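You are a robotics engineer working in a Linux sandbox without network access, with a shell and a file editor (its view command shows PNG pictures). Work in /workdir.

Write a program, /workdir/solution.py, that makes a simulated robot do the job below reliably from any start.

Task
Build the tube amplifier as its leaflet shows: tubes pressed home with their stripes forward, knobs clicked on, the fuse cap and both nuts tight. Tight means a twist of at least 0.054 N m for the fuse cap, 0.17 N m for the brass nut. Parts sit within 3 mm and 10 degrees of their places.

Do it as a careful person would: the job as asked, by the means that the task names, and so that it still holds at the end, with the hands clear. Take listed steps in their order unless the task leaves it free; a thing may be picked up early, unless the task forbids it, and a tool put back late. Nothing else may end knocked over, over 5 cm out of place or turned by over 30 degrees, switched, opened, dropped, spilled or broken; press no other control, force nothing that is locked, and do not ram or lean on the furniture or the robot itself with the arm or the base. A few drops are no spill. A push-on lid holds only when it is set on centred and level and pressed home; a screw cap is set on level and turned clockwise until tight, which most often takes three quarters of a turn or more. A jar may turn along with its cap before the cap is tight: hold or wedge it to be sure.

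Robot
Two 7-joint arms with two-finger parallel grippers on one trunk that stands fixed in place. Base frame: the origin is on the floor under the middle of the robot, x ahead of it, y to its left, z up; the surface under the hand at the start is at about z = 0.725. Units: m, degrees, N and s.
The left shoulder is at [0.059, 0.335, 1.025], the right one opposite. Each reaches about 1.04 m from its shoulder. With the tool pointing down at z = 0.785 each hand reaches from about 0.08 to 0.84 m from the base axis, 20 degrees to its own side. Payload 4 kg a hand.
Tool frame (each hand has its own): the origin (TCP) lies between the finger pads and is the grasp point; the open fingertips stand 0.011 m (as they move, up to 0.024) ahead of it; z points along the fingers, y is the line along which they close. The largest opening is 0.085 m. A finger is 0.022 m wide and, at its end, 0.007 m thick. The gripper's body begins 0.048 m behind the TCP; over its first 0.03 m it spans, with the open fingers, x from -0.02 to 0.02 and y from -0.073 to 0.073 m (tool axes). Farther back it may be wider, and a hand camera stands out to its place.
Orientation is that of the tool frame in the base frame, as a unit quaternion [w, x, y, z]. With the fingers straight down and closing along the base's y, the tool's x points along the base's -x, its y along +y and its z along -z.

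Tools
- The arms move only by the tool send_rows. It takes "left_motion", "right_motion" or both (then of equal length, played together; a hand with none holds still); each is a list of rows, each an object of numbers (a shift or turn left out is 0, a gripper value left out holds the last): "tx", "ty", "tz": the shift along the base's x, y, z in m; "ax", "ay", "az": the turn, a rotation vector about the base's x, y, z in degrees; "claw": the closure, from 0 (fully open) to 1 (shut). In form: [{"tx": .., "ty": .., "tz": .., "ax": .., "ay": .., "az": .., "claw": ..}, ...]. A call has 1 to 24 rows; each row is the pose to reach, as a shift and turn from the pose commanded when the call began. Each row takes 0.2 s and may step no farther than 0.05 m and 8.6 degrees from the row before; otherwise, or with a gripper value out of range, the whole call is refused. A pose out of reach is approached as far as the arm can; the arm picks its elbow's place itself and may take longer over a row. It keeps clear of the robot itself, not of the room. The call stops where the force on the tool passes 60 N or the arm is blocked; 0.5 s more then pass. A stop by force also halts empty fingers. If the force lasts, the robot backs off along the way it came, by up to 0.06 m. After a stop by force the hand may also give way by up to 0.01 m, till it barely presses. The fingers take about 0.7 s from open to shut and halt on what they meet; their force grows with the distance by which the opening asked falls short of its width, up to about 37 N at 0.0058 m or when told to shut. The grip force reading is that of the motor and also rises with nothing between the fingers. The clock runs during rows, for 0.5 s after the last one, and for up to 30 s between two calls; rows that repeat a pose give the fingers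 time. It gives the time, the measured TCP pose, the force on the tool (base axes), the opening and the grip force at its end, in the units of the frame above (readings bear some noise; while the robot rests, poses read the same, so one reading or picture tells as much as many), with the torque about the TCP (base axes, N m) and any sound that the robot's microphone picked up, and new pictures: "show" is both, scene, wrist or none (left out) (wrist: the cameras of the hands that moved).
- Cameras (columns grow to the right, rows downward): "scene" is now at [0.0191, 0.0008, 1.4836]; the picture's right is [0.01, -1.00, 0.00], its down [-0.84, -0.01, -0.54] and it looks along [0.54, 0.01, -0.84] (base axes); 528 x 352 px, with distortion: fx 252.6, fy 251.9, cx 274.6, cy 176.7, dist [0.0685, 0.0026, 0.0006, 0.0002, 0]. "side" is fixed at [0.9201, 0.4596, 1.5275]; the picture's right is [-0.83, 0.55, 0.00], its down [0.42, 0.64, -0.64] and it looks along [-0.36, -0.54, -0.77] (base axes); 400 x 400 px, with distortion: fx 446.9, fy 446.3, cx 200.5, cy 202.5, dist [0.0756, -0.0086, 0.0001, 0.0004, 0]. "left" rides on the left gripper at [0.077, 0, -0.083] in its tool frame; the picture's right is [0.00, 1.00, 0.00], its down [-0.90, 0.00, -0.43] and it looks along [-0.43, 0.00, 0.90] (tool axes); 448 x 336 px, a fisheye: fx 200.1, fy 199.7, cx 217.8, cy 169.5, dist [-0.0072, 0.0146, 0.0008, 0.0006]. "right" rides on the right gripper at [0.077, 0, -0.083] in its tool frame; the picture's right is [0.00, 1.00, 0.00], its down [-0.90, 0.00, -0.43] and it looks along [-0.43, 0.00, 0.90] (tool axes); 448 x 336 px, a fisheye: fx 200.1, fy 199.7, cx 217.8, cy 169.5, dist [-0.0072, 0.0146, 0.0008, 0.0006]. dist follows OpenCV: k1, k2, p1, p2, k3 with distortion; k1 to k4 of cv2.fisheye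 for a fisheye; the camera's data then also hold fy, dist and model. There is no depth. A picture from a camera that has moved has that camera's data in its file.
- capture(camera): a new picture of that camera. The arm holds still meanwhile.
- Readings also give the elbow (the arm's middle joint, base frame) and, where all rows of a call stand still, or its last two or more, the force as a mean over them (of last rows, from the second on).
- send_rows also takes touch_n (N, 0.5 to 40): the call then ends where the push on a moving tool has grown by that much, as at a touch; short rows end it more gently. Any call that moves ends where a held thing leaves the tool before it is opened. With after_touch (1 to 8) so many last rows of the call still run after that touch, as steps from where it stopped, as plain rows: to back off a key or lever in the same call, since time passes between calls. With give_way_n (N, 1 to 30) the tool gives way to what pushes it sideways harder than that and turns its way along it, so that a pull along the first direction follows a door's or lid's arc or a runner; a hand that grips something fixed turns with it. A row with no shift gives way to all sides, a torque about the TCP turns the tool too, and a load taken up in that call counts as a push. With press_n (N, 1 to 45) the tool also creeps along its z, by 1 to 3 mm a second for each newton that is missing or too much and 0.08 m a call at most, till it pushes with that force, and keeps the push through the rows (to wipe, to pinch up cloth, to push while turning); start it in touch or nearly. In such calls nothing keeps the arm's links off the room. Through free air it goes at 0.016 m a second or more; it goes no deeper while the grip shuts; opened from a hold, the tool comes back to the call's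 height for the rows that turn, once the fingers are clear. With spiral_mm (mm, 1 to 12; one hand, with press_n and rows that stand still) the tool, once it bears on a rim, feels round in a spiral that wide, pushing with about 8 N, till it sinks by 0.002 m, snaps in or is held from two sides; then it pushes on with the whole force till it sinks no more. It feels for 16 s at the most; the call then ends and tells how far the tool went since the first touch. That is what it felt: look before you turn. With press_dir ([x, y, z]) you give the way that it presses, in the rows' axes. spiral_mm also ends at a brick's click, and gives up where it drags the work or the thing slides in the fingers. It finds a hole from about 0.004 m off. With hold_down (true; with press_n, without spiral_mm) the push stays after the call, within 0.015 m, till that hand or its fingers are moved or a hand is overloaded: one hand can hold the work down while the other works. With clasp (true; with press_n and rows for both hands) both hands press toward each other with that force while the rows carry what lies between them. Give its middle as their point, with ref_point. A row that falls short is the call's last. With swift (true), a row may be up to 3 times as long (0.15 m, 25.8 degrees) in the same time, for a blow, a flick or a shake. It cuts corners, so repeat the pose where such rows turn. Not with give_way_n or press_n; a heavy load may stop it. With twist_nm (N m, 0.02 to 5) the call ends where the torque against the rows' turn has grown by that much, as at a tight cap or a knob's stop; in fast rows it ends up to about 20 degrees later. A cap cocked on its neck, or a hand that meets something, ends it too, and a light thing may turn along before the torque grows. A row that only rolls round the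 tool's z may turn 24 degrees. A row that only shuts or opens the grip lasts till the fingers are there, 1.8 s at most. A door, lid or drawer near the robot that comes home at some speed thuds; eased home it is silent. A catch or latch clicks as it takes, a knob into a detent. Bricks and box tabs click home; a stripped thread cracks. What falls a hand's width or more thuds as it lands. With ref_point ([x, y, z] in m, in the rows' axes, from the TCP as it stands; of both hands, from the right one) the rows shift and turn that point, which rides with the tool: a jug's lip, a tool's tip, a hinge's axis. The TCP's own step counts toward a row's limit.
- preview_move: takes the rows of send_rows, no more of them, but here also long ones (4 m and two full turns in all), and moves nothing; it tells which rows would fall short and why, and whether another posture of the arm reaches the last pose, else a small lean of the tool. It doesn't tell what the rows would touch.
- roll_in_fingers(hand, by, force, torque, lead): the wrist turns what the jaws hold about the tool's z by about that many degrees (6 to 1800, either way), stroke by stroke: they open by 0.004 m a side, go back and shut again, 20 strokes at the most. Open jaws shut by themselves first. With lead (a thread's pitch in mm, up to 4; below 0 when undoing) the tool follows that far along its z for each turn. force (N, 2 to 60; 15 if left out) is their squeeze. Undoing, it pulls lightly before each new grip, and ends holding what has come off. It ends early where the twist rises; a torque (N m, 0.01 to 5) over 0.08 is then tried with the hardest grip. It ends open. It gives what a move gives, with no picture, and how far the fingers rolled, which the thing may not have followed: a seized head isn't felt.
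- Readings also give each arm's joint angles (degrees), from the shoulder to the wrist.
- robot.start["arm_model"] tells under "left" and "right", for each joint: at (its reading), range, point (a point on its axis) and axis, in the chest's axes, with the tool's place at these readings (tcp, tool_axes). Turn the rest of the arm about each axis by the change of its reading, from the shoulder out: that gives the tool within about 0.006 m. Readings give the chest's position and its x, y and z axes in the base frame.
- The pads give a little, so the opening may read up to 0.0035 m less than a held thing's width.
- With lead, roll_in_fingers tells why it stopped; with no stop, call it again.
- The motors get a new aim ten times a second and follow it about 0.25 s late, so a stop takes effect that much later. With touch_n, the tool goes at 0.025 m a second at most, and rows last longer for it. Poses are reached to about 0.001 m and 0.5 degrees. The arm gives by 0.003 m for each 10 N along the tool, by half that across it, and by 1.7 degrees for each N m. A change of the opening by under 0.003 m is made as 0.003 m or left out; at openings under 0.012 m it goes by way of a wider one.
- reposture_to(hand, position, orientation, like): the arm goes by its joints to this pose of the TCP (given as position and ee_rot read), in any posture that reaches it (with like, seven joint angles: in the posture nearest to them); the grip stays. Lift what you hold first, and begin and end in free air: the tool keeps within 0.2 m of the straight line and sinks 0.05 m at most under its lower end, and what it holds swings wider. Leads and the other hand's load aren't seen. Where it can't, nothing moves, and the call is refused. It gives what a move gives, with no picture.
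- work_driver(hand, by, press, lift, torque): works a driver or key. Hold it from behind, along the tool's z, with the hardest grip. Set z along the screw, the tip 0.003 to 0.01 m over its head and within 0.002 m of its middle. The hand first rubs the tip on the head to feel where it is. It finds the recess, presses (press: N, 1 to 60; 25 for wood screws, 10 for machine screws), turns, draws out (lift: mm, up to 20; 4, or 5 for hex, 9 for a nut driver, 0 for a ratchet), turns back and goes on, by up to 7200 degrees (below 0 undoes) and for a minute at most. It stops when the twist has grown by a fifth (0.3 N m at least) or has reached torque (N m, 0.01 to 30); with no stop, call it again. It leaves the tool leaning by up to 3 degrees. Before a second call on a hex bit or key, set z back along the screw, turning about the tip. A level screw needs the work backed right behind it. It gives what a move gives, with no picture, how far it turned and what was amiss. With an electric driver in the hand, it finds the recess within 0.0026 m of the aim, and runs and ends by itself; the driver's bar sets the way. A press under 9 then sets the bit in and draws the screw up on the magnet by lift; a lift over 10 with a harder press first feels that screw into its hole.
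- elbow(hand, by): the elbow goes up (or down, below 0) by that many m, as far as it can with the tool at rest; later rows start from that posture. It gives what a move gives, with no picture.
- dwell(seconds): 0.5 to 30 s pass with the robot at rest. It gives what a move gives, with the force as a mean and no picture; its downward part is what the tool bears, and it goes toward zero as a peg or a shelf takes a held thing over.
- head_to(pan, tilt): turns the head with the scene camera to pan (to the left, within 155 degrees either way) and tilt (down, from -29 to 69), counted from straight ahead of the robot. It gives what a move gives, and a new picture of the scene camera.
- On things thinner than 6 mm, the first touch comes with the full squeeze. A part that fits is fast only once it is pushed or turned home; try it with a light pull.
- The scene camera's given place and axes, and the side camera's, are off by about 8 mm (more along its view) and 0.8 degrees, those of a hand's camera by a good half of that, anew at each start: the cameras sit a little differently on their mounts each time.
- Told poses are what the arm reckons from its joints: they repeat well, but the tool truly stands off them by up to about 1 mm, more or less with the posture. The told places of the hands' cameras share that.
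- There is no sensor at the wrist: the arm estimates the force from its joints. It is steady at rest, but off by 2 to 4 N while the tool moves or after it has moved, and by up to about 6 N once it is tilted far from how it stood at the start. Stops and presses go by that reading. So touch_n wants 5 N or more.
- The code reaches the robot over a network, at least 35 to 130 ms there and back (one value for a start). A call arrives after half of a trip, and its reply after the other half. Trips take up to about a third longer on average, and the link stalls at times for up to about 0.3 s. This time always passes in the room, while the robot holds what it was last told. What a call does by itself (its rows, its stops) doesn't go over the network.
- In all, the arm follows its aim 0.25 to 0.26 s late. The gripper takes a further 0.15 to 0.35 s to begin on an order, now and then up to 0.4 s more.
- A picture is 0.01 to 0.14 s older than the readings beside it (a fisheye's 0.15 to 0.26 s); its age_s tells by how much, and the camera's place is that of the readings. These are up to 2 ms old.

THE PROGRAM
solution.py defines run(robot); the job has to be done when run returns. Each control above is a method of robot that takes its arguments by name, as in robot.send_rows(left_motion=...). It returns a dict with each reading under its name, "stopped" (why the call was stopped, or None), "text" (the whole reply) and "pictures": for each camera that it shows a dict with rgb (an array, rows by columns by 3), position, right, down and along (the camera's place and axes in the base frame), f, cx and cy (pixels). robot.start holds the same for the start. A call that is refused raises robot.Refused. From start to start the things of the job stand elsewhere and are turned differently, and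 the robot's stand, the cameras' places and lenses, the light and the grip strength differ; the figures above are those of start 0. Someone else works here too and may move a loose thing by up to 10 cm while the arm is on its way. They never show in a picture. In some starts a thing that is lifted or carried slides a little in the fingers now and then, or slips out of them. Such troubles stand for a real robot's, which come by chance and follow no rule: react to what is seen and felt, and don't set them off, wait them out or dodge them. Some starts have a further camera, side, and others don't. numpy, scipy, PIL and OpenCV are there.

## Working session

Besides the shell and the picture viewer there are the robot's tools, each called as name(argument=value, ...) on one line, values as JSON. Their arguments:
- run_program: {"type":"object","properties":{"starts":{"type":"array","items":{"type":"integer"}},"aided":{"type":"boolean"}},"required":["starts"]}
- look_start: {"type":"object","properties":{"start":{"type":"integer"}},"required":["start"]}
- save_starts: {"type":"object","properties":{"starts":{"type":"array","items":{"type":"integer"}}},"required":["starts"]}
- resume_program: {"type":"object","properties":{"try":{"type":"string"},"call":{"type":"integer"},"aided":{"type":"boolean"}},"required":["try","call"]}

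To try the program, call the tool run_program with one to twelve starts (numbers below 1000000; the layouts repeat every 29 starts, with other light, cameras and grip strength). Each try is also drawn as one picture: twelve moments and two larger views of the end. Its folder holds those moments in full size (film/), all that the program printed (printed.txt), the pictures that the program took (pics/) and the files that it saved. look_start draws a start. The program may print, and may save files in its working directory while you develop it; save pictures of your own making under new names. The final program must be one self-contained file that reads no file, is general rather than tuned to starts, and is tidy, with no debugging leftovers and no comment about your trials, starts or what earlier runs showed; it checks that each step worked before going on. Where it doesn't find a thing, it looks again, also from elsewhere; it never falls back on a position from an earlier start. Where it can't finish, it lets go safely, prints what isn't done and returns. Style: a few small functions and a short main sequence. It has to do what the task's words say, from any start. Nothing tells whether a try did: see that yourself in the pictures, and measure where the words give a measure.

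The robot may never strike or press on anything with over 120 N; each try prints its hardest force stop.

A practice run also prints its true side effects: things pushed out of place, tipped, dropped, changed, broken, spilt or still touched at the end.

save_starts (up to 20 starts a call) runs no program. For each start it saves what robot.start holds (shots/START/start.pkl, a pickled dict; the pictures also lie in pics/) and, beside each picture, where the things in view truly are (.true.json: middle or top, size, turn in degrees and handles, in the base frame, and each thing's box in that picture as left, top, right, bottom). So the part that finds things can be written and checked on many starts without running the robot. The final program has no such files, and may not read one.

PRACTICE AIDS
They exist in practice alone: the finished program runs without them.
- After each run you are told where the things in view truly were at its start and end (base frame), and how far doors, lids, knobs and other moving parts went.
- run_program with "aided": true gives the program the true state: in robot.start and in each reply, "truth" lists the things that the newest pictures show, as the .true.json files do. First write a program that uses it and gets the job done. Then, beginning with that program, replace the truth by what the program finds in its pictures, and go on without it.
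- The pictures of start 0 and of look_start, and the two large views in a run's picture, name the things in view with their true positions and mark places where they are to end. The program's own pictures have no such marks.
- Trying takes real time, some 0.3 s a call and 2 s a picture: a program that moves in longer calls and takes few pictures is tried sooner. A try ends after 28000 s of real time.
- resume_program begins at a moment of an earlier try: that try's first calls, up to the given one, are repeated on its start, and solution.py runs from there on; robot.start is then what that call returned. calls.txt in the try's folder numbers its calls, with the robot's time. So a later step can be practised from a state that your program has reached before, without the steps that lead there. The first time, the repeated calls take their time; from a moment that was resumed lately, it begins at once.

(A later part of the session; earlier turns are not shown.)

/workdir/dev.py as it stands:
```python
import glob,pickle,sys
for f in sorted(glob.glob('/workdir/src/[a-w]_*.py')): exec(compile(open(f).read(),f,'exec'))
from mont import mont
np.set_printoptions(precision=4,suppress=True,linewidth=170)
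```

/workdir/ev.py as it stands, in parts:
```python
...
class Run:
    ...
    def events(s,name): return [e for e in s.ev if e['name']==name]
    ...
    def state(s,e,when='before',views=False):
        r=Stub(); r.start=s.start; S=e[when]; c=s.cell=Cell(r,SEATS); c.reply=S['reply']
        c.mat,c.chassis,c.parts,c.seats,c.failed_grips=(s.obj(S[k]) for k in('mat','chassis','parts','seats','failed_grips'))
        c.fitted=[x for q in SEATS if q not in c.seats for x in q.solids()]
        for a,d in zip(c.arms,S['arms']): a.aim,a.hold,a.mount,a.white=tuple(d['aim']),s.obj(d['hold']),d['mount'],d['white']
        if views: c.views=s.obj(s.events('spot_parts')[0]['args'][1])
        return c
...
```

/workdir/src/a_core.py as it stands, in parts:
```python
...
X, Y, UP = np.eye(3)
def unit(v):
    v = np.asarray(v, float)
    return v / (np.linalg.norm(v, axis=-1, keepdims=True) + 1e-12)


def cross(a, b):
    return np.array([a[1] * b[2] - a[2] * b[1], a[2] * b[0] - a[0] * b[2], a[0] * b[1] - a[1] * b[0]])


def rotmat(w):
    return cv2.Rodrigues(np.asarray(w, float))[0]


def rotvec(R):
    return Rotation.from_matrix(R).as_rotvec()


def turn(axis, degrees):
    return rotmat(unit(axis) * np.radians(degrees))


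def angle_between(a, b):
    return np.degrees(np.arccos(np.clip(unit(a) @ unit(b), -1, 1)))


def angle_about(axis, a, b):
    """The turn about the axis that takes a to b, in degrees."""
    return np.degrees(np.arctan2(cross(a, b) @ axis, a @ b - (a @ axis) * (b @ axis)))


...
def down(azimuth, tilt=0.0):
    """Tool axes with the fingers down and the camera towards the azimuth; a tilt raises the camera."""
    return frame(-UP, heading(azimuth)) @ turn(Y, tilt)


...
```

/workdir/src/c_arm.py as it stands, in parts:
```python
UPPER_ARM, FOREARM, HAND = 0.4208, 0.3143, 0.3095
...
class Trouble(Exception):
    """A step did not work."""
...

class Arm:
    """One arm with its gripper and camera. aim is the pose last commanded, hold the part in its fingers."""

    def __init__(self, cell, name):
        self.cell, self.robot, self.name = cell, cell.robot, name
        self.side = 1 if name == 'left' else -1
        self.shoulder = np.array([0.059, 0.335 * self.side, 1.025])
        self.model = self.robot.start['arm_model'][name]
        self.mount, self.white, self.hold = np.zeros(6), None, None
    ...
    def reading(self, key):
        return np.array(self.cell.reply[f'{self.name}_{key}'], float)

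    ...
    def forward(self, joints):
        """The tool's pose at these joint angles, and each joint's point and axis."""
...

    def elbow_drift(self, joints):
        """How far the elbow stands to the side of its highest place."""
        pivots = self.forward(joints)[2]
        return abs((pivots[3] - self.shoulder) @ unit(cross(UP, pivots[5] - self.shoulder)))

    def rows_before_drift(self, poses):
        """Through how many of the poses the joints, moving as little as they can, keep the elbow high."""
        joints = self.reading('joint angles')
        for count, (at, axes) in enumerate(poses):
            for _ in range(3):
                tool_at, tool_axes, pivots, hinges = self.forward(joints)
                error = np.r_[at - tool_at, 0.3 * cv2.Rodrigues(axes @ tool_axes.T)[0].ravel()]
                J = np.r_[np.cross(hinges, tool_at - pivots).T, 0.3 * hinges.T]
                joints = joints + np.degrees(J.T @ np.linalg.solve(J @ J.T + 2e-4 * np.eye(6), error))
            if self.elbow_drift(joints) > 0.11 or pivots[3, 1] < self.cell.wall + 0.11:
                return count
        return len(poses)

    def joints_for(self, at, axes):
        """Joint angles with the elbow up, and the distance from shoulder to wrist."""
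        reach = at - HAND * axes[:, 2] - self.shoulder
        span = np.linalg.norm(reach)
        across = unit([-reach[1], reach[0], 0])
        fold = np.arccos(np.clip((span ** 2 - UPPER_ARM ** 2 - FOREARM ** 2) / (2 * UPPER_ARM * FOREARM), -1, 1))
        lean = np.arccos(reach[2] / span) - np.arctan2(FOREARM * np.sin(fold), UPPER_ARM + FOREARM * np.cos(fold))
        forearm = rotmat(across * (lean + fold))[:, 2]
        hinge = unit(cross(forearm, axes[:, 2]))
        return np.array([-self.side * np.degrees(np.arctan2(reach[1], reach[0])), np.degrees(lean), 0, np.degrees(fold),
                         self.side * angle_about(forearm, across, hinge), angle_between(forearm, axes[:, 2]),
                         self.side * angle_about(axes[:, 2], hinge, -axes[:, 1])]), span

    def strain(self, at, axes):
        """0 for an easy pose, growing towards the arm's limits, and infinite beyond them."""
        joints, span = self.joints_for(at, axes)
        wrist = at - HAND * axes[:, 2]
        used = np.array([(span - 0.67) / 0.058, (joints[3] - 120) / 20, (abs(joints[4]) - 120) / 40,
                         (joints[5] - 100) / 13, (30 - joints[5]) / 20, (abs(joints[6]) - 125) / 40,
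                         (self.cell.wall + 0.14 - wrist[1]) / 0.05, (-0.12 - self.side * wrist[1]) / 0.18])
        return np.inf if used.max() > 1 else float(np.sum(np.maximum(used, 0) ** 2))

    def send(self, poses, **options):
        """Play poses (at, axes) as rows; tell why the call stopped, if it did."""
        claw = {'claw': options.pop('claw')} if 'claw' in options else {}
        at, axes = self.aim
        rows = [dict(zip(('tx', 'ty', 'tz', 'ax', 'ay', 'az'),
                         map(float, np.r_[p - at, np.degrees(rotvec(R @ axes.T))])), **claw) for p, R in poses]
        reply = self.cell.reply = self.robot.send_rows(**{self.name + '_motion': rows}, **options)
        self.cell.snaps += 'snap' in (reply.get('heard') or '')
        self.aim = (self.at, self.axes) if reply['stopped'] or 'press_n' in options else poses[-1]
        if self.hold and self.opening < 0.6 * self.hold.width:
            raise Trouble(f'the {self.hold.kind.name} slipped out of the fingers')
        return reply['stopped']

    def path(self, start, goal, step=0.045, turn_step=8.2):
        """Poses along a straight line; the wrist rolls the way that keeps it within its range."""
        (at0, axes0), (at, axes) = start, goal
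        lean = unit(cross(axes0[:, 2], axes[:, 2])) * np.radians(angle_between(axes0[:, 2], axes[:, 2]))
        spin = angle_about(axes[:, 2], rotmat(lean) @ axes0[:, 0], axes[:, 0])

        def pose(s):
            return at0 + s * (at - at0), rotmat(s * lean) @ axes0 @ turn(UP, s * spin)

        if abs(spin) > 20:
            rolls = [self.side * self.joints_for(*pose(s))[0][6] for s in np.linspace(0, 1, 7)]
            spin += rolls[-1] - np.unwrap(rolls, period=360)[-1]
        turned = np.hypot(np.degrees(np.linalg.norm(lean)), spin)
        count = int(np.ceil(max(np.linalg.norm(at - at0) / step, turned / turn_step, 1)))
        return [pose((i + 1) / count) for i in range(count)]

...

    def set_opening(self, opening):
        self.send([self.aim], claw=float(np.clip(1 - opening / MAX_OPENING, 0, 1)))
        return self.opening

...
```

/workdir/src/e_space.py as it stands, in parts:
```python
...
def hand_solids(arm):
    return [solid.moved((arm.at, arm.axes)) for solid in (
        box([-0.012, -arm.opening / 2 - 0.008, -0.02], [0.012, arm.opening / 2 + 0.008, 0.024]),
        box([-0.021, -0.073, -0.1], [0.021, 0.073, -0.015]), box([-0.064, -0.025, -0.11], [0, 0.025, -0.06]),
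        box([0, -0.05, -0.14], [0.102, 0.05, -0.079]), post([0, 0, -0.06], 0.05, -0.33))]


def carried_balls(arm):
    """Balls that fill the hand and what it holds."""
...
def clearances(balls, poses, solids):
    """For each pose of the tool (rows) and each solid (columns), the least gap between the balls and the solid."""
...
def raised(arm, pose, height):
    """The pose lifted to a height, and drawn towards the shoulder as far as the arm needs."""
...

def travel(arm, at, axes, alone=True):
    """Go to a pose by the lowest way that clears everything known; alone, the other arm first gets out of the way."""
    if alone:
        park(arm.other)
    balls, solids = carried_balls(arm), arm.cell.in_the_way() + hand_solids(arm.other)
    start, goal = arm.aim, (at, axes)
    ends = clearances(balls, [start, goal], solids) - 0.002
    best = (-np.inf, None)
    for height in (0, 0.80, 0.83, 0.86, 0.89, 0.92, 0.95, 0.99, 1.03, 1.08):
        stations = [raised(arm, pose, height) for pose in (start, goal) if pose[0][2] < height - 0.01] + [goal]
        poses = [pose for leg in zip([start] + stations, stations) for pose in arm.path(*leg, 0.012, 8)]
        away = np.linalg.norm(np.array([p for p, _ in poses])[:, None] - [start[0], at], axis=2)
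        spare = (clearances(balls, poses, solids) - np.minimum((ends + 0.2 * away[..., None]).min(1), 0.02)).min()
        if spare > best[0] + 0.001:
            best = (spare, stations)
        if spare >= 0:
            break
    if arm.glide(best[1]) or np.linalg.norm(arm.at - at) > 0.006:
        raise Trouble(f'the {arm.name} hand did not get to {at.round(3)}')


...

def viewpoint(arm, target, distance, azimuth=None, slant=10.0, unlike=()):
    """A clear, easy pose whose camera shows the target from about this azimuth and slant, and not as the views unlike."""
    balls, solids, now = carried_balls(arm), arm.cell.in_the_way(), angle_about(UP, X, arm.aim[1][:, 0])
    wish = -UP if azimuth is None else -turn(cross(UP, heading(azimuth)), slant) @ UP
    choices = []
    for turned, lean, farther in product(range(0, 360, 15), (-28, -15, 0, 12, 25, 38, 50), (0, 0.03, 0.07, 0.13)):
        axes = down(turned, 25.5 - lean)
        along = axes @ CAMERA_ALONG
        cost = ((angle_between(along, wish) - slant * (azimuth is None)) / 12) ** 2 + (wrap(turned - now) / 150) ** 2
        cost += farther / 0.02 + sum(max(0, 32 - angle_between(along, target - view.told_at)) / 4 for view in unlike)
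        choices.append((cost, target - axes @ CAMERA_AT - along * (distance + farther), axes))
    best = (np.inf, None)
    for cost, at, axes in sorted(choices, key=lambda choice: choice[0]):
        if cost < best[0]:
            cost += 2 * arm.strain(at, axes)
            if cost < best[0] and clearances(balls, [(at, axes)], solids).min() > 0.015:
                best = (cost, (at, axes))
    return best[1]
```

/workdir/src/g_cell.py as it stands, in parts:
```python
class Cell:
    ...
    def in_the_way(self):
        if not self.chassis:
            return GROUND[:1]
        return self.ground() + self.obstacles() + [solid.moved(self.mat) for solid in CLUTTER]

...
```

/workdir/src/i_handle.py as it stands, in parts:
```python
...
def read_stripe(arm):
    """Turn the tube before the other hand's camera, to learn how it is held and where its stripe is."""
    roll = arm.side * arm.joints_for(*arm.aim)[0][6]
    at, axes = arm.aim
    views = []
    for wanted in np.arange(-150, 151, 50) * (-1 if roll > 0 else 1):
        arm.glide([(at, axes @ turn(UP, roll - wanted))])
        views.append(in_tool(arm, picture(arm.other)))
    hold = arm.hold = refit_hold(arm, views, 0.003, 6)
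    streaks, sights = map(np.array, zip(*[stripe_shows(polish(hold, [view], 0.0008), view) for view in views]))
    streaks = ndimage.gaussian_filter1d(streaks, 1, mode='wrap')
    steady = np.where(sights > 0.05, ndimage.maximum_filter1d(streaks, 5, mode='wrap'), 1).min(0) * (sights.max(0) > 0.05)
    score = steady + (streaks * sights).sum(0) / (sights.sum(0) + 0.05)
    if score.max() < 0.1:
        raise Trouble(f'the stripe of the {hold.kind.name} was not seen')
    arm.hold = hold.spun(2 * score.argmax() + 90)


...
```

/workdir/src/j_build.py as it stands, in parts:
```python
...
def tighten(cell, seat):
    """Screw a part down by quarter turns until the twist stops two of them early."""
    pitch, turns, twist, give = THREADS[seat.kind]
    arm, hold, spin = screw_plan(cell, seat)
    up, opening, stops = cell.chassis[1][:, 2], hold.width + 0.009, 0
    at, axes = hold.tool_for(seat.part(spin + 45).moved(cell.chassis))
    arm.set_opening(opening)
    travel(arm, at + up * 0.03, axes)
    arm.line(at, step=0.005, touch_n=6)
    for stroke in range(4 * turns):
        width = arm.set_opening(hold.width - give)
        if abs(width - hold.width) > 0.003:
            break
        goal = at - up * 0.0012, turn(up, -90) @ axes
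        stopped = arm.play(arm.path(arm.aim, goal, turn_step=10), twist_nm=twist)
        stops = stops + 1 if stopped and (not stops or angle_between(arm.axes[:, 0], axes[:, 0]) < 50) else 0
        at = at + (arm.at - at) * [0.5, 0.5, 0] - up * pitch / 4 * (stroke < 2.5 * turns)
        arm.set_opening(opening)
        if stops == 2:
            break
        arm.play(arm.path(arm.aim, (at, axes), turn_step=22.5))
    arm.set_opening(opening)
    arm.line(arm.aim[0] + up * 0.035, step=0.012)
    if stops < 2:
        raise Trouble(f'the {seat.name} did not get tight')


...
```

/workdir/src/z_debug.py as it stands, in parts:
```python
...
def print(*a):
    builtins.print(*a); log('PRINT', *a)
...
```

run_program(starts=[13,16,5,8,19,20], aided=true)

```text
start 13: the program ran to its end; ended at 150 s after 90 calls; force stops 0; side effects: none; picture: runs/021_start13/film.png
truly, at the start (base frame, m): amplifier chassis middle [0.563, 0.002, 0.778], turned -90.0 degrees; transformer cover middle [0.488, 0.244, 0.755], turned -118.0 degrees; guard plate middle [0.703, 0.002, 0.749], turned -90.0 degrees; spacer middle [0.516, -0.231, 0.752], turned -157.0 degrees; spacer middle [0.456, -0.255, 0.742], turned -174.0 degrees; large tube middle [0.713, 0.245, 0.787], turned -90.0 degrees; large tube middle [0.713, 0.181, 0.787], turned -90.0 degrees; small tube middle [0.622, 0.183, 0.776], turned 13.0 degrees; small tube middle [0.528, 0.336, 0.741], turned -62.0 degrees; brass nut middle [0.564, -0.172, 0.741], turned -22.0 degrees; brass nut middle [0.603, -0.281, 0.731], turned -103.0 degrees; amplifier knob middle [0.518, -0.166, 0.743], turned -33.0 degrees; amplifier knob middle [0.456, -0.195, 0.738], turned 19.0 degrees; amplifier knob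 middle [0.515, -0.279, 0.738], turned -64.0 degrees; fuse cap middle [0.665, -0.252, 0.745], turned -52.0 degrees; folded orange t-shirt middle [0.593, -0.441, 0.756], turned -89.0 degrees
truly, at the end (base frame, m): amplifier chassis middle [0.563, 0.002, 0.778], turned -90.0 degrees; transformer cover middle [0.488, 0.244, 0.755], turned -118.0 degrees; guard plate middle [0.703, 0.002, 0.749], turned -90.0 degrees; spacer middle [0.516, -0.231, 0.752], turned -157.0 degrees; spacer middle [0.456, -0.255, 0.742], turned -174.0 degrees; large tube middle [0.713, 0.245, 0.787], turned -90.0 degrees; large tube middle [0.713, 0.181, 0.787], turned -90.0 degrees; small tube middle [0.622, 0.183, 0.776], turned 13.0 degrees; small tube middle [0.528, 0.336, 0.741], turned -62.0 degrees; brass nut middle [0.564, -0.172, 0.741], turned -22.0 degrees; brass nut middle [0.603, -0.281, 0.731], turned -103.0 degrees; amplifier knob middle [0.518, -0.166, 0.743], turned -33.0 degrees; amplifier knob middle [0.456, -0.195, 0.738], turned 19.0 degrees; amplifier knob middle [0.515, -0.279, 0.738], turned -65.0 degrees; fuse cap middle [0.665, -0.252, 0.745], turned -52.0 degrees; green work mat middle [0.608, 0.002, 0.738], turned -90.0 degrees
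the right hand did not get to [ 0.69  -0.146  0.873]
the right hand did not get to [ 0.369 -0.123  0.891]
the right hand did not get to [ 0.369 -0.123  0.891]
t 150 calls 90 real 132 cpu 15

start 16: the program ran to its end; ended at 448 s after 263 calls; force stops 0; side effects: none; picture: runs/021_start16/film.png
truly, at the start (base frame, m): amplifier chassis middle [0.613, 0.002, 0.778], turned -90.0 degrees; transformer cover middle [0.479, 0.189, 0.746], turned -91.0 degrees; guard plate middle [0.753, 0.002, 0.749], turned -90.0 degrees; spacer middle [0.697, -0.169, 0.752], turned 138.0 degrees; spacer middle [0.681, -0.222, 0.752], turned 20.0 degrees; large tube middle [0.737, 0.332, 0.743], turned 83.0 degrees; large tube middle [0.651, 0.308, 0.743], turned 45.0 degrees; small tube middle [0.498, 0.262, 0.745], turned -143.0 degrees; small tube middle [0.566, 0.259, 0.75], turned 110.0 degrees; brass nut middle [0.723, -0.225, 0.741], turned -84.0 degrees; brass nut middle [0.636, -0.2, 0.741], turned 22.0 degrees; amplifier knob middle [0.548, -0.283, 0.733], turned 138.0 degrees; amplifier knob middle [0.54, -0.195, 0.743], turned -165.0 degrees; amplifier knob middle [0.583, -0.174, 0.743], turned 165.0 degrees; fuse cap middle [0.742, -0.164, 0.745], turned 145.0 degrees; orange t-shirt middle [0.679, 0.433, 0.752], its own corners (two of the hem, then the upper outer ends) [[0.663, 0.364, 0.726], [0.568, 0.499, 0.732], [0.705, 0.51, 0.727], [0.692, 0.431, 0.726]], the middle of its top edge [0.706, 0.496, 0.731], 20% lying open
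truly, at the end (base frame, m): amplifier chassis middle [0.613, 0.002, 0.778], turned -90.0 degrees; transformer cover middle [0.479, 0.189, 0.746], turned -91.0 degrees; fuse middle [0.763, -0.238, 0.751], turned -90.0 degrees; guard plate middle [0.753, 0.002, 0.749], turned -90.0 degrees; spacer middle [0.697, -0.169, 0.752], turned 138.0 degrees; spacer middle [0.681, -0.222, 0.752], turned 20.0 degrees; large tube middle [0.737, 0.332, 0.743], turned 83.0 degrees; large tube middle [0.651, 0.308, 0.743], turned 45.0 degrees; small tube middle [0.498, 0.262, 0.745], turned -143.0 degrees; small tube middle [0.566, 0.259, 0.75], turned 110.0 degrees; brass nut middle [0.723, -0.225, 0.741], turned -84.0 degrees; brass nut middle [0.636, -0.2, 0.741], turned 22.0 degrees; amplifier knob middle [0.548, -0.283, 0.733], turned 138.0 degrees; amplifier knob middle [0.54, -0.195, 0.743], turned -165.0 degrees; amplifier knob middle [0.583, -0.174, 0.743], turned 165.0 degrees; fuse cap middle [0.742, -0.164, 0.745], turned 145.0 degrees
t 448 calls 263 real 460 cpu 106

start 5: the program ran to its end; ended at 147 s after 90 calls; force stops 0; side effects: none; picture: runs/021_start5/film.png
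truly, at the start (base frame, m): amplifier chassis middle [0.563, -0.048, 0.778], turned -90.0 degrees; transformer cover middle [0.5, 0.203, 0.755], turned 91.0 degrees; fuse middle [0.713, -0.288, 0.751], turned -90.0 degrees; guard plate middle [0.703, -0.048, 0.749], turned -90.0 degrees; spacer middle [0.457, -0.142, 0.742], turned 177.0 degrees; spacer middle [0.672, -0.341, 0.732], turned -179.0 degrees; large tube middle [0.713, 0.195, 0.787], turned -90.0 degrees; large tube middle [0.713, 0.131, 0.787], turned -90.0 degrees; small tube middle [0.643, 0.256, 0.74], turned 73.0 degrees; small tube middle [0.556, 0.123, 0.75], turned 103.0 degrees; brass nut middle [0.667, -0.229, 0.741], turned 48.0 degrees; brass nut middle [0.555, -0.331, 0.731], turned -177.0 degrees; amplifier knob middle [0.608, -0.215, 0.743], turned -29.0 degrees; amplifier knob middle [0.487, -0.364, 0.733], turned 8.0 degrees; amplifier knob middle [0.585, -0.267, 0.743], turned -71.0 degrees; fuse cap middle [0.713, -0.228, 0.745], turned -90.0 degrees
truly, at the end (base frame, m): amplifier chassis middle [0.563, -0.048, 0.778], turned -90.0 degrees; transformer cover middle [0.5, 0.203, 0.755], turned 91.0 degrees; fuse middle [0.713, -0.288, 0.751], turned -90.0 degrees; guard plate middle [0.703, -0.048, 0.749], turned -90.0 degrees; spacer middle [0.457, -0.142, 0.742], turned 177.0 degrees; spacer middle [0.672, -0.341, 0.732], turned -179.0 degrees; large tube middle [0.713, 0.195, 0.787], turned -90.0 degrees; large tube middle [0.713, 0.131, 0.787], turned -90.0 degrees; small tube middle [0.643, 0.256, 0.74], turned 73.0 degrees; small tube middle [0.556, 0.123, 0.75], turned 103.0 degrees; brass nut middle [0.667, -0.229, 0.741], turned 48.0 degrees; brass nut middle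 [0.555, -0.331, 0.731], turned -177.0 degrees; amplifier knob middle [0.608, -0.215, 0.743], turned -28.0 degrees; amplifier knob middle [0.487, -0.364, 0.733], turned 8.0 degrees; amplifier knob middle [0.585, -0.267, 0.743], turned -71.0 degrees; fuse cap middle [0.713, -0.228, 0.745], turned -90.0 degrees
the right hand did not get to [ 0.685 -0.176  0.873]
the right hand did not get to [ 0.364 -0.153  0.891]
the right hand did not get to [ 0.364 -0.153  0.891]
t 147 calls 90 real 128 cpu 15

start 8: the program ran to its end; ended at 12 s after 7 calls; force stops 0; side effects: none; picture: runs/021_start8/film.png
truly, at the start (base frame, m): amplifier chassis middle [0.497, -0.118, 0.776], turned 2.0 degrees; transformer cover middle [0.487, 0.143, 0.755], turned -131.0 degrees; guard plate middle [0.703, -0.048, 0.749], turned -90.0 degrees; spacer middle [0.735, -0.33, 0.742], turned 38.0 degrees; spacer middle [0.757, -0.185, 0.742], turned 173.0 degrees; large tube middle [0.495, 0.042, 0.754], turned 77.0 degrees; large tube middle [0.539, 0.28, 0.744], turned -69.0 degrees; small tube middle [0.567, 0.068, 0.75], turned -118.0 degrees; small tube middle [0.677, 0.247, 0.74], turned 58.0 degrees; brass nut middle [0.583, -0.228, 0.741], turned -13.0 degrees; brass nut middle [0.622, -0.285, 0.741], turned 73.0 degrees; amplifier knob middle [0.5, -0.264, 0.743], turned 145.0 degrees; amplifier knob middle [0.488, -0.341, 0.737], turned -171.0 degrees; amplifier knob middle [0.663, -0.278, 0.743], turned -174.0 degrees; fuse cap middle [0.77, -0.271, 0.735], turned -87.0 degrees; folded orange t-shirt middle [0.593, -0.491, 0.756], turned -89.0 degrees
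truly, at the end (base frame, m): amplifier chassis middle [0.497, -0.118, 0.776], turned 2.0 degrees; transformer cover middle [0.487, 0.143, 0.755], turned -131.0 degrees; guard plate middle [0.703, -0.048, 0.749], turned -90.0 degrees; spacer middle [0.735, -0.33, 0.742], turned 38.0 degrees; spacer middle [0.757, -0.185, 0.742], turned 173.0 degrees; large tube middle [0.495, 0.042, 0.754], turned 77.0 degrees; large tube middle [0.539, 0.28, 0.744], turned -69.0 degrees; small tube middle [0.567, 0.068, 0.75], turned -118.0 degrees; small tube middle [0.677, 0.247, 0.74], turned 58.0 degrees; brass nut middle [0.583, -0.228, 0.741], turned -13.0 degrees; brass nut middle [0.622, -0.285, 0.741], turned 73.0 degrees; amplifier knob middle [0.5, -0.264, 0.743], turned 145.0 degrees; amplifier knob middle [0.488, -0.341, 0.737], turned -171.0 degrees; amplifier knob middle [0.663, -0.278, 0.743], turned -174.0 degrees; fuse cap middle [0.77, -0.271, 0.735], turned -87.0 degrees; folded orange t-shirt middle [0.593, -0.491, 0.756], turned -89.0 degrees
             ~~~~~~~~~^^^^^^
  File "solution.py", line 1874, in g
    try: r = f(*a, **kw)
             ~^^^^^^^^^^
  File "solution.py", line 1044, in calibrate
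    overview(cell)
    ~~~~~~~~^^^^^^
  File "solution.py", line 1874, in g
    try: r = f(*a, **kw)
             ~^^^^^^^^^^
  File "solution.py", line 998, in overview
    park(arm)
    ~~~~^^^^^
  File "solution.py", line 542, in park
    travel(arm, place, down(-60 * arm.side), alone=False)
    ~~~~~~^^^^^^^^^^^^^^^^^^^^^^^^^^^^^^^^^^^^^^^^^^^^^^^
  File "solution.py", line 536, in travel
    raise Trouble(f'the {arm.name} hand did not get to {at.round(3)}')
<run_path>.Trouble: the right hand did not get to [ 0.34 -0.33  0.99]

t 12 calls 7 real 9 cpu 1

start 19: the program ran to its end; ended at 441 s after 255 calls; force stops 0; side effects: none; picture: runs/021_start19/film.png
truly, at the start (base frame, m): amplifier chassis middle [0.504, -0.098, 0.775], turned -29.0 degrees; transformer cover middle [0.522, 0.173, 0.755], turned 8.0 degrees; guard plate middle [0.738, -0.075, 0.749], turned -89.0 degrees; spacer middle [0.765, -0.343, 0.752], turned -160.0 degrees; spacer middle [0.811, -0.261, 0.732], turned 91.0 degrees; large tube middle [0.816, 0.184, 0.744], turned 87.0 degrees; large tube middle [0.744, 0.105, 0.787], turned -89.0 degrees; small tube middle [0.582, 0.2, 0.747], turned -176.0 degrees; small tube middle [0.597, 0.108, 0.75], turned 162.0 degrees; brass nut middle [0.739, -0.283, 0.741], turned -40.0 degrees; brass nut middle [0.635, -0.295, 0.741], turned 111.0 degrees; amplifier knob middle [0.534, -0.287, 0.743], turned 149.0 degrees; amplifier knob middle [0.625, -0.364, 0.733], turned 51.0 degrees; amplifier knob middle [0.714, -0.235, 0.743], turned -171.0 degrees; fuse cap middle [0.574, -0.338, 0.745], turned 50.0 degrees; folded orange t-shirt middle [0.643, -0.541, 0.756], turned -89.0 degrees
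truly, at the end (base frame, m): amplifier chassis middle [0.504, -0.098, 0.775], turned -29.0 degrees; transformer cover middle [0.522, 0.173, 0.755], turned 8.0 degrees; fuse middle [0.753, -0.314, 0.751], turned -89.0 degrees; guard plate middle [0.738, -0.075, 0.749], turned -89.0 degrees; spacer middle [0.765, -0.343, 0.752], turned -160.0 degrees; spacer middle [0.811, -0.261, 0.732], turned 91.0 degrees; large tube middle [0.816, 0.184, 0.744], turned 87.0 degrees; large tube middle [0.744, 0.105, 0.787], turned -89.0 degrees; small tube middle [0.582, 0.2, 0.747], turned -175.0 degrees; small tube middle [0.597, 0.108, 0.751], turned 162.0 degrees; brass nut middle [0.739, -0.283, 0.741], turned -40.0 degrees; brass nut middle [0.635, -0.295, 0.741], turned 111.0 degrees; amplifier knob middle [0.534, -0.287, 0.743], turned 149.0 degrees; amplifier knob middle [0.625, -0.364, 0.733], turned 51.0 degrees; amplifier knob middle [0.714, -0.235, 0.743], turned -171.0 degrees; fuse cap middle [0.574, -0.338, 0.745], turned 50.0 degrees
t 441 calls 255 real 459 cpu 102

start 20: the program ran to its end; ended at 166 s after 103 calls; force stops 0; side effects: none; picture: runs/021_start20/film.png
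truly, at the start (base frame, m): amplifier chassis middle [0.505, -0.008, 0.774], turned -25.0 degrees; transformer cover middle [0.54, 0.199, 0.755], turned -86.0 degrees; guard plate middle [0.753, 0.002, 0.749], turned -90.0 degrees; spacer middle [0.675, -0.238, 0.752], turned -140.0 degrees; spacer middle [0.75, -0.158, 0.752], turned -145.0 degrees; large tube middle [0.847, 0.253, 0.743], turned -43.0 degrees; large tube middle [0.628, 0.207, 0.753], turned -145.0 degrees; small tube middle [0.719, 0.325, 0.74], turned 79.0 degrees; small tube middle [0.62, 0.304, 0.74], turned 84.0 degrees; brass nut middle [0.759, -0.203, 0.741], turned -145.0 degrees; brass nut middle [0.615, -0.236, 0.741], turned -53.0 degrees; amplifier knob middle [0.503, -0.236, 0.733], turned 2.0 degrees; amplifier knob middle [0.693, -0.091, 0.743], turned -54.0 degrees; amplifier knob middle [0.545, -0.281, 0.737], turned 130.0 degrees; fuse cap middle [0.722, -0.282, 0.735], turned -169.0 degrees; orange t-shirt middle [0.679, 0.433, 0.752], its own corners (two of the hem, then the upper outer ends) [[0.663, 0.364, 0.726], [0.568, 0.499, 0.732], [0.705, 0.51, 0.727], [0.692, 0.431, 0.726]], the middle of its top edge [0.706, 0.496, 0.731], 20% lying open
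truly, at the end (base frame, m): amplifier chassis middle [0.505, -0.008, 0.774], turned -25.0 degrees; transformer cover middle [0.54, 0.199, 0.755], turned -86.0 degrees; fuse middle [0.763, -0.238, 0.751], turned -90.0 degrees; guard plate middle [0.753, 0.002, 0.749], turned -90.0 degrees; spacer middle [0.675, -0.238, 0.752], turned -140.0 degrees; spacer middle [0.75, -0.158, 0.752], turned -145.0 degrees; large tube middle [0.847, 0.253, 0.743], turned -43.0 degrees; large tube middle [0.628, 0.207, 0.753], turned -145.0 degrees; small tube middle [0.719, 0.325, 0.74], turned 79.0 degrees; small tube middle [0.62, 0.304, 0.74], turned 84.0 degrees; brass nut middle [0.759, -0.203, 0.741], turned -145.0 degrees; brass nut middle [0.615, -0.236, 0.741], turned -53.0 degrees; amplifier knob middle [0.503, -0.236, 0.733], turned 2.0 degrees; amplifier knob middle [0.693, -0.091, 0.743], turned -54.0 degrees; amplifier knob middle [0.545, -0.281, 0.737], turned 130.0 degrees; fuse cap middle [0.722, -0.282, 0.735], turned -169.0 degrees
the right hand did not get to [ 0.717 -0.341  0.873]
the right hand did not get to [ 0.717 -0.341  0.873]
the right hand did not get to [ 0.717 -0.341  0.873]
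t 166 calls 103 real 149 cpu 17
```

```bash
cd /workdir; cat > calls.py <<'E'
from ev import *
def calls(r,a,b,text=False):
    for e in r.events('call'):
        if a<=e['n']<=b and e['kind']!='dwell':
            o=e['out']; kw=e['kw']; h=kw.get('hand') or ('left' if 'left_motion' in kw else 'right'); rows=kw.get(h+'_motion',[])
            print(e['n'],e['kind'][:5],h[0],len(rows),[round(v,3 if k[0]=='t' else 0) for k,v in rows[-1].items()] if rows else '',np.round(o[h+'_position'],3),np.round(o[h+'_joint angles']).astype(int),'el',np.round(o[h+'_elbow'],2),(o['stopped'] or '')[:110],*[l[:200] for l in o['text'].split('\n') if text and not l.startswith(('t:','left','right','chest','head'))])
if __name__=='__main__': calls(Run(int(sys.argv[1]),int(sys.argv[2])),int(sys.argv[3]),int(sys.argv[4]),True)
E
grep -h "! survey" runs/021_start{13,5,20}/log.txt; python calls.py 21 8 0 8; python calls.py 21 13 66 84
```

```text
[77 138s]  ! survey Trouble('the right hand did not get to [ 0.69  -0.146  0.873]')
[86 146s]  ! survey Trouble('the right hand did not get to [ 0.369 -0.123  0.891]')
[90 150s]  ! survey Trouble('the right hand did not get to [ 0.369 -0.123  0.891]')
[77 135s]  ! survey Trouble('the right hand did not get to [ 0.685 -0.176  0.873]')
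[86 143s]  ! survey Trouble('the right hand did not get to [ 0.364 -0.153  0.891]')
[90 147s]  ! survey Trouble('the right hand did not get to [ 0.364 -0.153  0.891]')
[70 119s]  ! survey Trouble('the right hand did not get to [ 0.717 -0.341  0.873]')
[87 143s]  ! survey Trouble('the right hand did not get to [ 0.717 -0.341  0.873]')
[102 164s]  ! survey Trouble('the right hand did not get to [ 0.717 -0.341  0.873]')
1 send_ l 15 [-0.099, 0.194, -0.063, 0.0, 0.0, 120.0] [0.34 0.33 0.99] [ -8   0  -7 117   0  62  60] el [0.06 0.34 1.45] 
2 elbow r 0  [ 0.522 -0.347  1.007] [-15  24 -19  84   8  73 175] el [ 0.22 -0.38  1.41] 
3 send_ r 3 [-0.018, 0.002, -0.002, -0.0, 0.0, 24.0] [ 0.504 -0.346  1.005] [-42  36 -68  88  34  79 175] el [ 0.23 -0.5   1.37] 
4 elbow r 0  [ 0.504 -0.346  1.005] [-42  36 -68  87  34  80 175] el [ 0.24 -0.5   1.37] 
5 send_ r 3 [-0.018, 0.002, -0.002, -0.0, 0.0, 24.0] [ 0.486 -0.344  1.004] [ -45   58 -103   91   58  100  175] el [ 0.3  -0.59  1.25]  the right upper arm leant on something, up to 6 N
6 elbow r 0  [ 0.486 -0.344  1.004] [ -45   58 -103   91   58  101  175] el [ 0.3  -0.59  1.25] 
7 send_ r 3 [-0.018, 0.002, -0.002, -0.0, 0.0, 24.0] [ 0.484 -0.343  1.005] [ -44   61 -107   92   60  104  175] el [ 0.31 -0.59  1.23] stopped in row 2 (right hand): the arm was blocked; the commanded pose is now the measured one the right upper arm leant on something, up to 27 N stops so far: 1 stopped in row 2 (right hand): the arm was blocked; the commanded pose is now the measured one
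68 elbow r 0  [ 0.646 -0.342  0.873] [-25  37 -14 109 -76  20 116] el [ 0.29 -0.44  1.36] 
69 send_ r 21 [0.018, 0.084, 0.0, 98.0, 37.0, -133.0] [ 0.664 -0.258  0.873] [   3   34   -3  110 -147    3   -2] el [ 0.3  -0.33  1.37] 
70 send_ r 17 [0.015, 0.068, 0.0, 81.0, 4.0, -110.0] [ 0.679 -0.191  0.873] [  36   39   24  104 -159   -4 -147] el [ 0.28 -0.18  1.35] 
71 elbow r 0  [ 0.679 -0.19   0.873] [  36   39   24  104 -159   -4 -146] el [ 0.28 -0.18  1.35] 
72 send_ r 6 [0.005, 0.024, 0.0, 28.0, -5.0, -39.0] [ 0.684 -0.171  0.874] [  44   42   32  101 -176   -8 -174] el [ 0.27 -0.14  1.34] 
73 elbow r 0  [ 0.684 -0.171  0.874] [  44   42   32  101 -176   -8 -174] el [ 0.27 -0.14  1.34] 
74 send_ r 3 [0.003, 0.012, 0.0, 14.0, -3.0, -20.0] [ 0.685 -0.172  0.874] [  44   42   31  101 -176   -7 -174] el [ 0.27 -0.14  1.34] 
75 elbow r 0  [ 0.685 -0.172  0.874] [  44   42   31  101 -176   -7 -174] el [ 0.27 -0.14  1.34] 
76 send_ r 2 [0.002, 0.008, 0.0, 9.0, -3.0, -13.0] [ 0.685 -0.173  0.874] [  43   42   31  101 -176   -8 -174] el [ 0.27 -0.14  1.34] 
77 send_ r 1 [0.005, 0.027, -0.001, 0.0, 0.0, 0.0] [ 0.689 -0.157  0.874] [  44   42   30   99 -176   -9 -174] el [ 0.27 -0.14  1.33] 
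78 send_ r 5 [0.0, 0.0, 0.04, 0.0, 0.0, 0.0] [ 0.689 -0.156  0.914] [  44   38   31   97 -175  -15 -174] el [ 0.25 -0.15  1.35] 
79 send_ r 1 [0.0, 0.0, 0.0, 0.0, 0.0, 0.0, 0.0] [ 0.689 -0.156  0.914] [  44   38   31   97 -175  -15 -174] el [ 0.25 -0.15  1.35] 
80 elbow r 0  [ 0.689 -0.156  0.914] [  44   38   31   97 -175  -15 -174] el [ 0.25 -0.15  1.35] 
81 send_ r 3 [-0.12, 0.009, -0.008, 9.0, 9.0, -15.0] [ 0.669 -0.157  0.914] [  44   36   30   99 -176  -17 -175] el [ 0.24 -0.16  1.36] 
82 elbow r 0  [ 0.669 -0.157  0.914] [  44   36   30   99 -176  -17 -175] el [ 0.24 -0.16  1.36] 
83 send_ r 3 [-0.12, 0.009, -0.008, 6.0, 9.0, -17.0] [ 0.665 -0.158  0.914] [  44   36   29   99 -176  -17 -174] el [ 0.24 -0.16  1.36] 
84 elbow r 0  [ 0.665 -0.158  0.914] [  44   36   29   99 -176  -17 -174] el [ 0.24 -0.16  1.36] 
```

```bash
cd /workdir; python - <<'E'
s=open('src/c_arm.py').read()
a=s.index("    def elbow_drift"); b=s.index("    def send(")
s=s[:a]+'''    def elbow_drift(self, joints):
        """How far the elbow stands to the side of its highest place."""
        pivots = self.forward(joints)[2]
        return abs((pivots[3] - self.shoulder) @ unit(cross(UP, pivots[5] - self.shoulder)))

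    def rows_before_drift(self, poses, most):
        """Through how many of the poses the joints, moving as little as they can, keep the elbow's drift under this."""
        joints = self.reading('joint angles')
        for count, (at, axes) in enumerate(poses):
            for _ in range(3):
                tool_at, tool_axes, pivots, hinges = self.forward(joints)
                error = np.r_[at - tool_at, 0.3 * cv2.Rodrigues(axes @ tool_axes.T)[0].ravel()]
                J = np.r_[np.cross(hinges, tool_at - pivots).T, 0.3 * hinges.T]
                joints = joints + np.degrees(J.T @ np.linalg.solve(J @ J.T + 2e-4 * np.eye(6), error))
            if self.elbow_drift(joints) > most or pivots[3, 1] < self.cell.wall + 0.11:
                return count
        return len(poses)

    def tangled(self):
        """Whether the wrist has flipped over or is at the end of its roll."""
        joints = self.reading('joint angles')
        return joints[5] < 5 or abs(joints[4]) > 170 or abs(joints[6]) > 173

    def joints_for(self, at, axes):
        """Joint angles with the elbow up, and the distance from shoulder to wrist."""
        reach = at - HAND * axes[:, 2] - self.shoulder
        span = np.linalg.norm(reach)
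        across = unit([-reach[1], reach[0], 0])
        fold = np.arccos(np.clip((span ** 2 - UPPER_ARM ** 2 - FOREARM ** 2) / (2 * UPPER_ARM * FOREARM), -1, 1))
        lean = np.arccos(reach[2] / span) - np.arctan2(FOREARM * np.sin(fold), UPPER_ARM + FOREARM * np.cos(fold))
        forearm = rotmat(across * (lean + fold))[:, 2]
        hinge = unit(cross(forearm, axes[:, 2]))
        return np.array([-self.side * np.degrees(np.arctan2(reach[1], reach[0])), np.degrees(lean), 0, np.degrees(fold),
                         self.side * angle_about(forearm, across, hinge), angle_between(forearm, axes[:, 2]),
                         self.side * angle_about(axes[:, 2], hinge, -axes[:, 1])]), span

    def pose_for(self, joints):
        """The inverse of joints_for."""
        upper = turn(UP, -self.side * joints[0]) @ turn(Y, joints[1])
        fore = upper @ turn(Y, joints[3])
        axes = fore @ turn(UP, self.side * joints[4]) @ turn(Y, joints[5]) @ turn(UP, self.side * joints[6] + 180)
        return self.shoulder + UPPER_ARM * upper[:, 2] + FOREARM * fore[:, 2] + HAND * axes[:, 2], axes

    def strain(self, at, axes):
        """0 for an easy pose, growing towards the arm's limits, and infinite beyond them."""
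        joints, span = self.joints_for(at, axes)
        wrist = at - HAND * axes[:, 2]
        used = np.array([(span - 0.67) / 0.058, (joints[3] - 120) / 20, (abs(joints[4]) - 100) / 40,
                         (joints[5] - 100) / 13, (40 - joints[5]) / 20, (abs(joints[6]) - 120) / 40,
                         (self.cell.wall + 0.14 - wrist[1]) / 0.05, (-0.12 - self.side * wrist[1]) / 0.18])
        return np.inf if used.max() > 1 else float(np.sum(np.maximum(used, 0) ** 2))

'''+s[b:]
a=s.index("    def path("); b=s.index("    def set_opening")
s=s[:a]+'''    def swing(self, start, goal, step=0.045):
        """Poses along which the joints turn evenly, so that they stay within their ranges."""
        first, last = self.joints_for(*start)[0], self.joints_for(*goal)[0]
        first[6] += 360 * round((self.reading('joint angles')[6] - first[6]) / 360)
        coarse = [self.pose_for(joints) for joints in np.linspace(first, last, 9)]
        count = int(8 * max(rows_between(*leg, step, 7.8) for leg in zip(coarse, coarse[1:]))) + 1
        return [self.pose_for(joints) for joints in np.linspace(first, last, count + 1)[1:-1]] + [goal]

    def play(self, poses, **options):
        for first in range(0, len(poses), 21):
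            if stopped := self.send(poses[first:first + 21], **options):
                return stopped

    def line(self, at, axes=None, step=0.045, **options):
        return self.play(straight(self.aim, (at, self.aim[1] if axes is None else axes), step), **options)

    def glide(self, poses):
        """Go through free air, and raise the elbow whenever it is about to drift aside."""
        while poses:
            count = self.rows_before_drift(poses[:21], 0.11)
            if count < len(poses[:21]) and self.elbow_drift(self.reading('joint angles')) > 0.07:
                self.cell.reply = self.robot.elbow(hand=self.name, by=0.3)
                count = self.rows_before_drift(poses[:21], max(0.11, self.elbow_drift(self.reading('joint angles')) + 0.03))
            if stopped := self.send(poses[:max(count, 3)]):
                return stopped
            poses = poses[max(count, 3):]

'''+s[b:]
s=s.replace('''class Arm:''','''def rows_between(start, goal, step, turn_step):
    turned = np.degrees(np.linalg.norm(rotvec(goal[1] @ start[1].T)))
    return max(np.linalg.norm(goal[0] - start[0]) / step, turned / turn_step)


def straight(start, goal, step=0.045, turn_step=8.2):
    """Poses along a straight line."""
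    shift, twist = goal[0] - start[0], rotvec(goal[1] @ start[1].T)
    count = int(rows_between(start, goal, step, turn_step)) + 1
    return [(start[0] + share * shift, rotmat(share * twist) @ start[1]) for share in np.arange(1, count + 1) / count]


class Arm:''')
open('src/c_arm.py','w').write(s)
s=open('src/e_space.py').read()
a=s.index("def travel("); b=s.index("def viewpoint(")
s=s[:a]+'''def route(arm, goal):
    """Poses along the lowest way to a goal that clears everything known: up, across and down."""
    def way(height, step):
        first, last = raised(arm, arm.aim, height), raised(arm, goal, height)
        return straight(arm.aim, first, step) + arm.swing(first, last, step) + straight(last, goal, step)

    balls, solids = carried_balls(arm), arm.cell.in_the_way() + hand_solids(arm.other)
    ends = clearances(balls, [arm.aim, goal], solids) - 0.002
    best = (-np.inf, None)
    for height in (0, 0.80, 0.83, 0.86, 0.89, 0.92, 0.95, 0.99, 1.03, 1.08):
        poses = way(height, 0.012)
        away = np.linalg.norm(np.array([at for at, _ in poses])[:, None] - [arm.aim[0], goal[0]], axis=2)
        spare = (clearances(balls, poses, solids) - np.minimum((ends + 0.2 * away[..., None]).min(1), 0.02)).min()
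        if spare > best[0] + 0.001:
            best = (spare, height)
        if spare >= 0:
            break
    return way(best[1], 0.045)


def parking(arm):
    return np.array([0.34, 0.33 * arm.side, 0.99]), down(-60 * arm.side)


def untangle(arm):
    """Go to the parking place by the joints."""
    arm.line(*raised(arm, arm.aim, 0.97))
    at, axes = parking(arm)
    arm.cell.reply = arm.robot.reposture_to(hand=arm.name, position=at.tolist(), like=arm.joints_for(at, axes)[0].tolist(),
                                            orientation=np.roll(Rotation.from_matrix(axes).as_quat(), 1).tolist())
    arm.aim = arm.at, arm.axes


def travel(arm, at, axes, alone=True):
    """Go to a pose; alone, the other arm first gets out of the way."""
    if alone:
        park(arm.other)
    for _ in range(3):
        if arm.tangled():
            untangle(arm)
        stopped = arm.glide(route(arm, (at, axes)))
        if rows_between((arm.at, arm.axes), (at, axes), 0.003, 1.5) < 1:
            return
        arm.aim = arm.at, arm.axes
        if stopped:
            break
    raise Trouble(f'the {arm.name} hand did not get to {at.round(3)}')


def park(arm):
    if np.linalg.norm(arm.at - parking(arm)[0]) > 0.01:
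        travel(arm, *parking(arm), alone=False)


'''+s[b:]
open('src/e_space.py','w').write(s)
s=open('src/i_handle.py').read()
s=s.replace("arm.glide([(at, axes @ turn(UP, roll - wanted))])","arm.glide(arm.swing(arm.aim, (at, axes @ turn(UP, wanted - roll))))")
open('src/i_handle.py','w').write(s)
s=open('src/j_build.py').read()
s=s.replace("arm.path(arm.aim,","straight(arm.aim,")
open('src/j_build.py','w').write(s)
E
cat > t3.py <<'E'
from ev import *
r=Run(21,16); e=r.events('examine')[0]; c=r.state(e); rng=np.random.default_rng(0)
for a in c.arms:
    for _ in range(3):
        p=(np.array([0.5,0,0.85])+rng.normal(size=3)*0.05,down(rng.uniform(0,360),rng.uniform(-30,30))); q=a.joints_for(*p)[0]; print(q.round(),rows_between(p,a.pose_for(q),0.001,1), a.side*(a.joints_for(p[0],p[1]@turn(UP,10))[0][6]-q[6]))
t=time.time(); a=c.arms[1]; P=route(a,viewpoint(a,np.array([0.7,-0.2,0.74]),0.16,azimuth=0,slant=36)); print(time.time()-t,len(P),max(rows_between(*l,0.05,8.6) for l in zip([a.aim]+P,P)))
E
python t3.py
```

```text
[ 45.  36.   0.  92.  22.  43. -66.] 1.0745764467667749e-09 10.000000000005116
[ 22.  53.   0.  56. -15.  92. 145.] 5.464891587503565e-10 9.999999999994799
[ 46.  49.   0.  99.  26.  27. -81.] 1.634278512311108e-09 10.00000000000857
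[40. 41.  0. 89.  5. 52. 65.] 8.758717047782248e-10 10.000000000004661
[  43.   56.    0.   60.    1.   71. -171.] 7.945144793600066e-10 -350.00000000001006
[  36.   50.    0.   76.    5.   62. -152.] 7.874467050033603e-10 9.99999999999281
0.1678152084350586 12 0.8781639221447962
```

```bash
cd /workdir; for s in 16 19; do grep -h "< calibrate\|< refit\|< take_stock" runs/021_start$s/log.txt | sed 's/np.float64//; s/array//g' | cut -c1-150; done
```

```text
[52 89s] < calibrate  cpu 11.4 ('chassis err [-0.7, -0.1, -0.7] yaw -90.1/-90.0 tilt 0.2/0', [([-0.0047,  0.0016, -0.0023,  0.0017, -0.0003,  0.0047])
[97 160s] < take_stock  cpu 52.3 ([661.0, 6.0, 0.0], (2.000621890372531e-12), {'name': 'green work mat', 'centre': [0.658, 0.002, 0.738], 'size': [0.5
[110 210s]  < refit <knob [547.2, -283.0, 732.2] tilt 0 m 1.20> cpu 1.1 err [-0.8, -0.0, -0.8] tilt 0/0 yaw 141/138.0
[121 228s]  < refit <fuse [762.5, -236.0, 750.2] tilt 8 m 0.49> cpu 0.7 err [-0.5, 2.0, -0.8] tilt 8/0 yaw 179/-90.0
[132 247s]  < refit <nut [722.7, -225.1, 739.7] tilt 3 m 1.12> cpu 0.6 err [-0.3, -0.1, -1.3] tilt 3/0 yaw 175/-84.0
[144 263s]  < refit <nut [635.9, -200.1, 740.0] tilt 1 m 1.07> cpu 0.6 err [-0.1, -0.1, -1.0] tilt 1/0 yaw -165/22.0
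[156 279s]  < refit <knob [539.4, -194.9, 742.4] tilt 1 m 1.27> cpu 1.1 err [-0.6, 0.1, -0.6] tilt 1/0 yaw -162/-165.0
[169 297s]  < refit <knob [582.3, -174.2, 742.3] tilt 2 m 1.22> cpu 1.2 err [-0.7, -0.2, -0.7] tilt 2/0 yaw -24/165.0
[180 313s]  < refit <fuse cap [741.5, -164.0, 743.9] tilt 0 m 1.19> cpu 1.4 err [-0.5, -0.0, -1.1] tilt 0/0 yaw 113/145.0
[191 334s]  < refit <guard plate [752.8, 1.4, 748.8] tilt 1 m 1.37> cpu 4.0 err [-0.2, -0.6, -0.2] tilt 1/0 yaw -90/-90.0
[203 358s]  < refit <spacer [732.5, 34.1, 744.6] tilt 88 m 0.49> cpu 0.8 err [35.5, 203.1, -7.4] tilt 88/0 yaw 150/138.0
[215 379s]  < refit <cover [478.3, 190.0, 744.2] tilt 89 m 1.10> cpu 2.3 err [-0.7, 1.0, -1.8] tilt 89/90 yaw -90/-91.0
[227 399s]  < refit <small tube [565.9, 258.0, 749.9] tilt 93 m 0.77> cpu 1.1 err [-0.1, -1.0, -0.1] tilt 93/92 yaw -68/110.0
[238 412s]  < refit <small tube [497.2, 262.3, 745.4] tilt 79 m 0.68> cpu 1.1 err [-0.8, 0.3, 0.4] tilt 79/79 yaw -73/-143.0
[252 430s]  < refit <large tube [650.5, 307.8, 743.9] tilt 87 m 0.77> cpu 1.4 err [-0.5, -0.2, 0.9] tilt 87/86 yaw -136/45.0
[263 448s]  < refit <large tube [735.7, 332.2, 743.9] tilt 84 m 0.69> cpu 1.4 err [-1.3, 0.2, 0.9] tilt 84/86 yaw -102/83.0
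[49 87s] < calibrate  cpu 14.1 ('chassis err [0.7, -0.3, 0.1] yaw -29.1/-29.0 tilt 3.0/3', [([ 0.0005, -0.0053, -0.004 ,  0.0002,  0.0009,  0.0002]), 
[92 157s] < take_stock  cpu 53.7 ([645.5, -73.0, 0.0], (0.9999999999969994), None, ['<cover [522.9, 173.1, 753.6] tilt 0 m 1.00>', '<large tube [817.4
[104 208s]  < refit <knob [625.4, -364.4, 731.7] tilt 0 m 1.23> cpu 1.2 err [0.4, -0.4, -1.3] tilt 0/0 yaw -99/51.0
[117 227s]  < refit <spacer [764.9, -343.9, 751.4] tilt 1 m 0.93> cpu 0.7 err [-0.1, -0.9, -0.6] tilt 1/0 yaw -165/-160.0
[129 243s]  < refit <fuse cap [574.0, -338.3, 743.7] tilt 1 m 1.12> cpu 1.2 err [-0.0, -0.3, -1.3] tilt 1/0 yaw -158/50.0
[140 260s]  < refit <fuse [753.1, -317.0, 749.9] tilt 7 m 0.55> cpu 1.0 err [0.1, -3.0, -1.1] tilt 7/0 yaw 67/-89.0
[152 278s]  < refit <nut [635.0, -295.5, 740.2] tilt 2 m 1.12> cpu 0.8 err [0.0, -0.5, -0.8] tilt 2/0 yaw -112/111.0
[164 295s]  < refit <knob [534.2, -287.3, 742.3] tilt 1 m 1.25> cpu 1.2 err [0.2, -0.3, -0.7] tilt 1/0 yaw 156/149.0
[175 312s]  < refit <nut [738.9, -283.6, 740.3] tilt 2 m 1.09> cpu 0.6 err [-0.1, -0.6, -0.7] tilt 2/0 yaw -95/-40.0
[186 328s]  < refit <knob [714.0, -235.4, 742.1] tilt 1 m 1.20> cpu 1.7 err [0.0, -0.4, -0.9] tilt 1/0 yaw 133/-171.0
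[200 349s]  < refit <guard plate [738.6, -75.2, 748.5] tilt 1 m 1.35> cpu 3.4 err [0.6, -0.2, -0.5] tilt 1/0 yaw 91/-89.0
[211 370s]  < refit <large tube [745.2, 105.0, 786.6] tilt 1 m 0.62> cpu 1.4 err [1.2, 0.0, -0.4] tilt 1/0 yaw -90/-89.0
[221 387s]  < refit <small tube [598.5, 108.8, 750.3] tilt 93 m 0.89> cpu 1.6 err [1.5, 0.8, -0.7] tilt 93/92 yaw -18/162.0
[233 406s]  < refit <cover [522.9, 173.3, 753.0] tilt 1 m 1.20> cpu 1.2 err [0.9, 0.3, -2.0] tilt 1/0 yaw -172/8.0
[245 425s]  < refit <large tube [816.7, 184.7, 744.0] tilt 89 m 0.85> cpu 1.4 err [0.7, 0.7, 0.0] tilt 89/90 yaw -93/87.0
[255 441s]  < refit <small tube [582.8, 201.2, 747.0] tilt 109 m 0.78> cpu 1.1 err [0.8, 1.2, -0.0] tilt 109/108 yaw -39/-175.0
```

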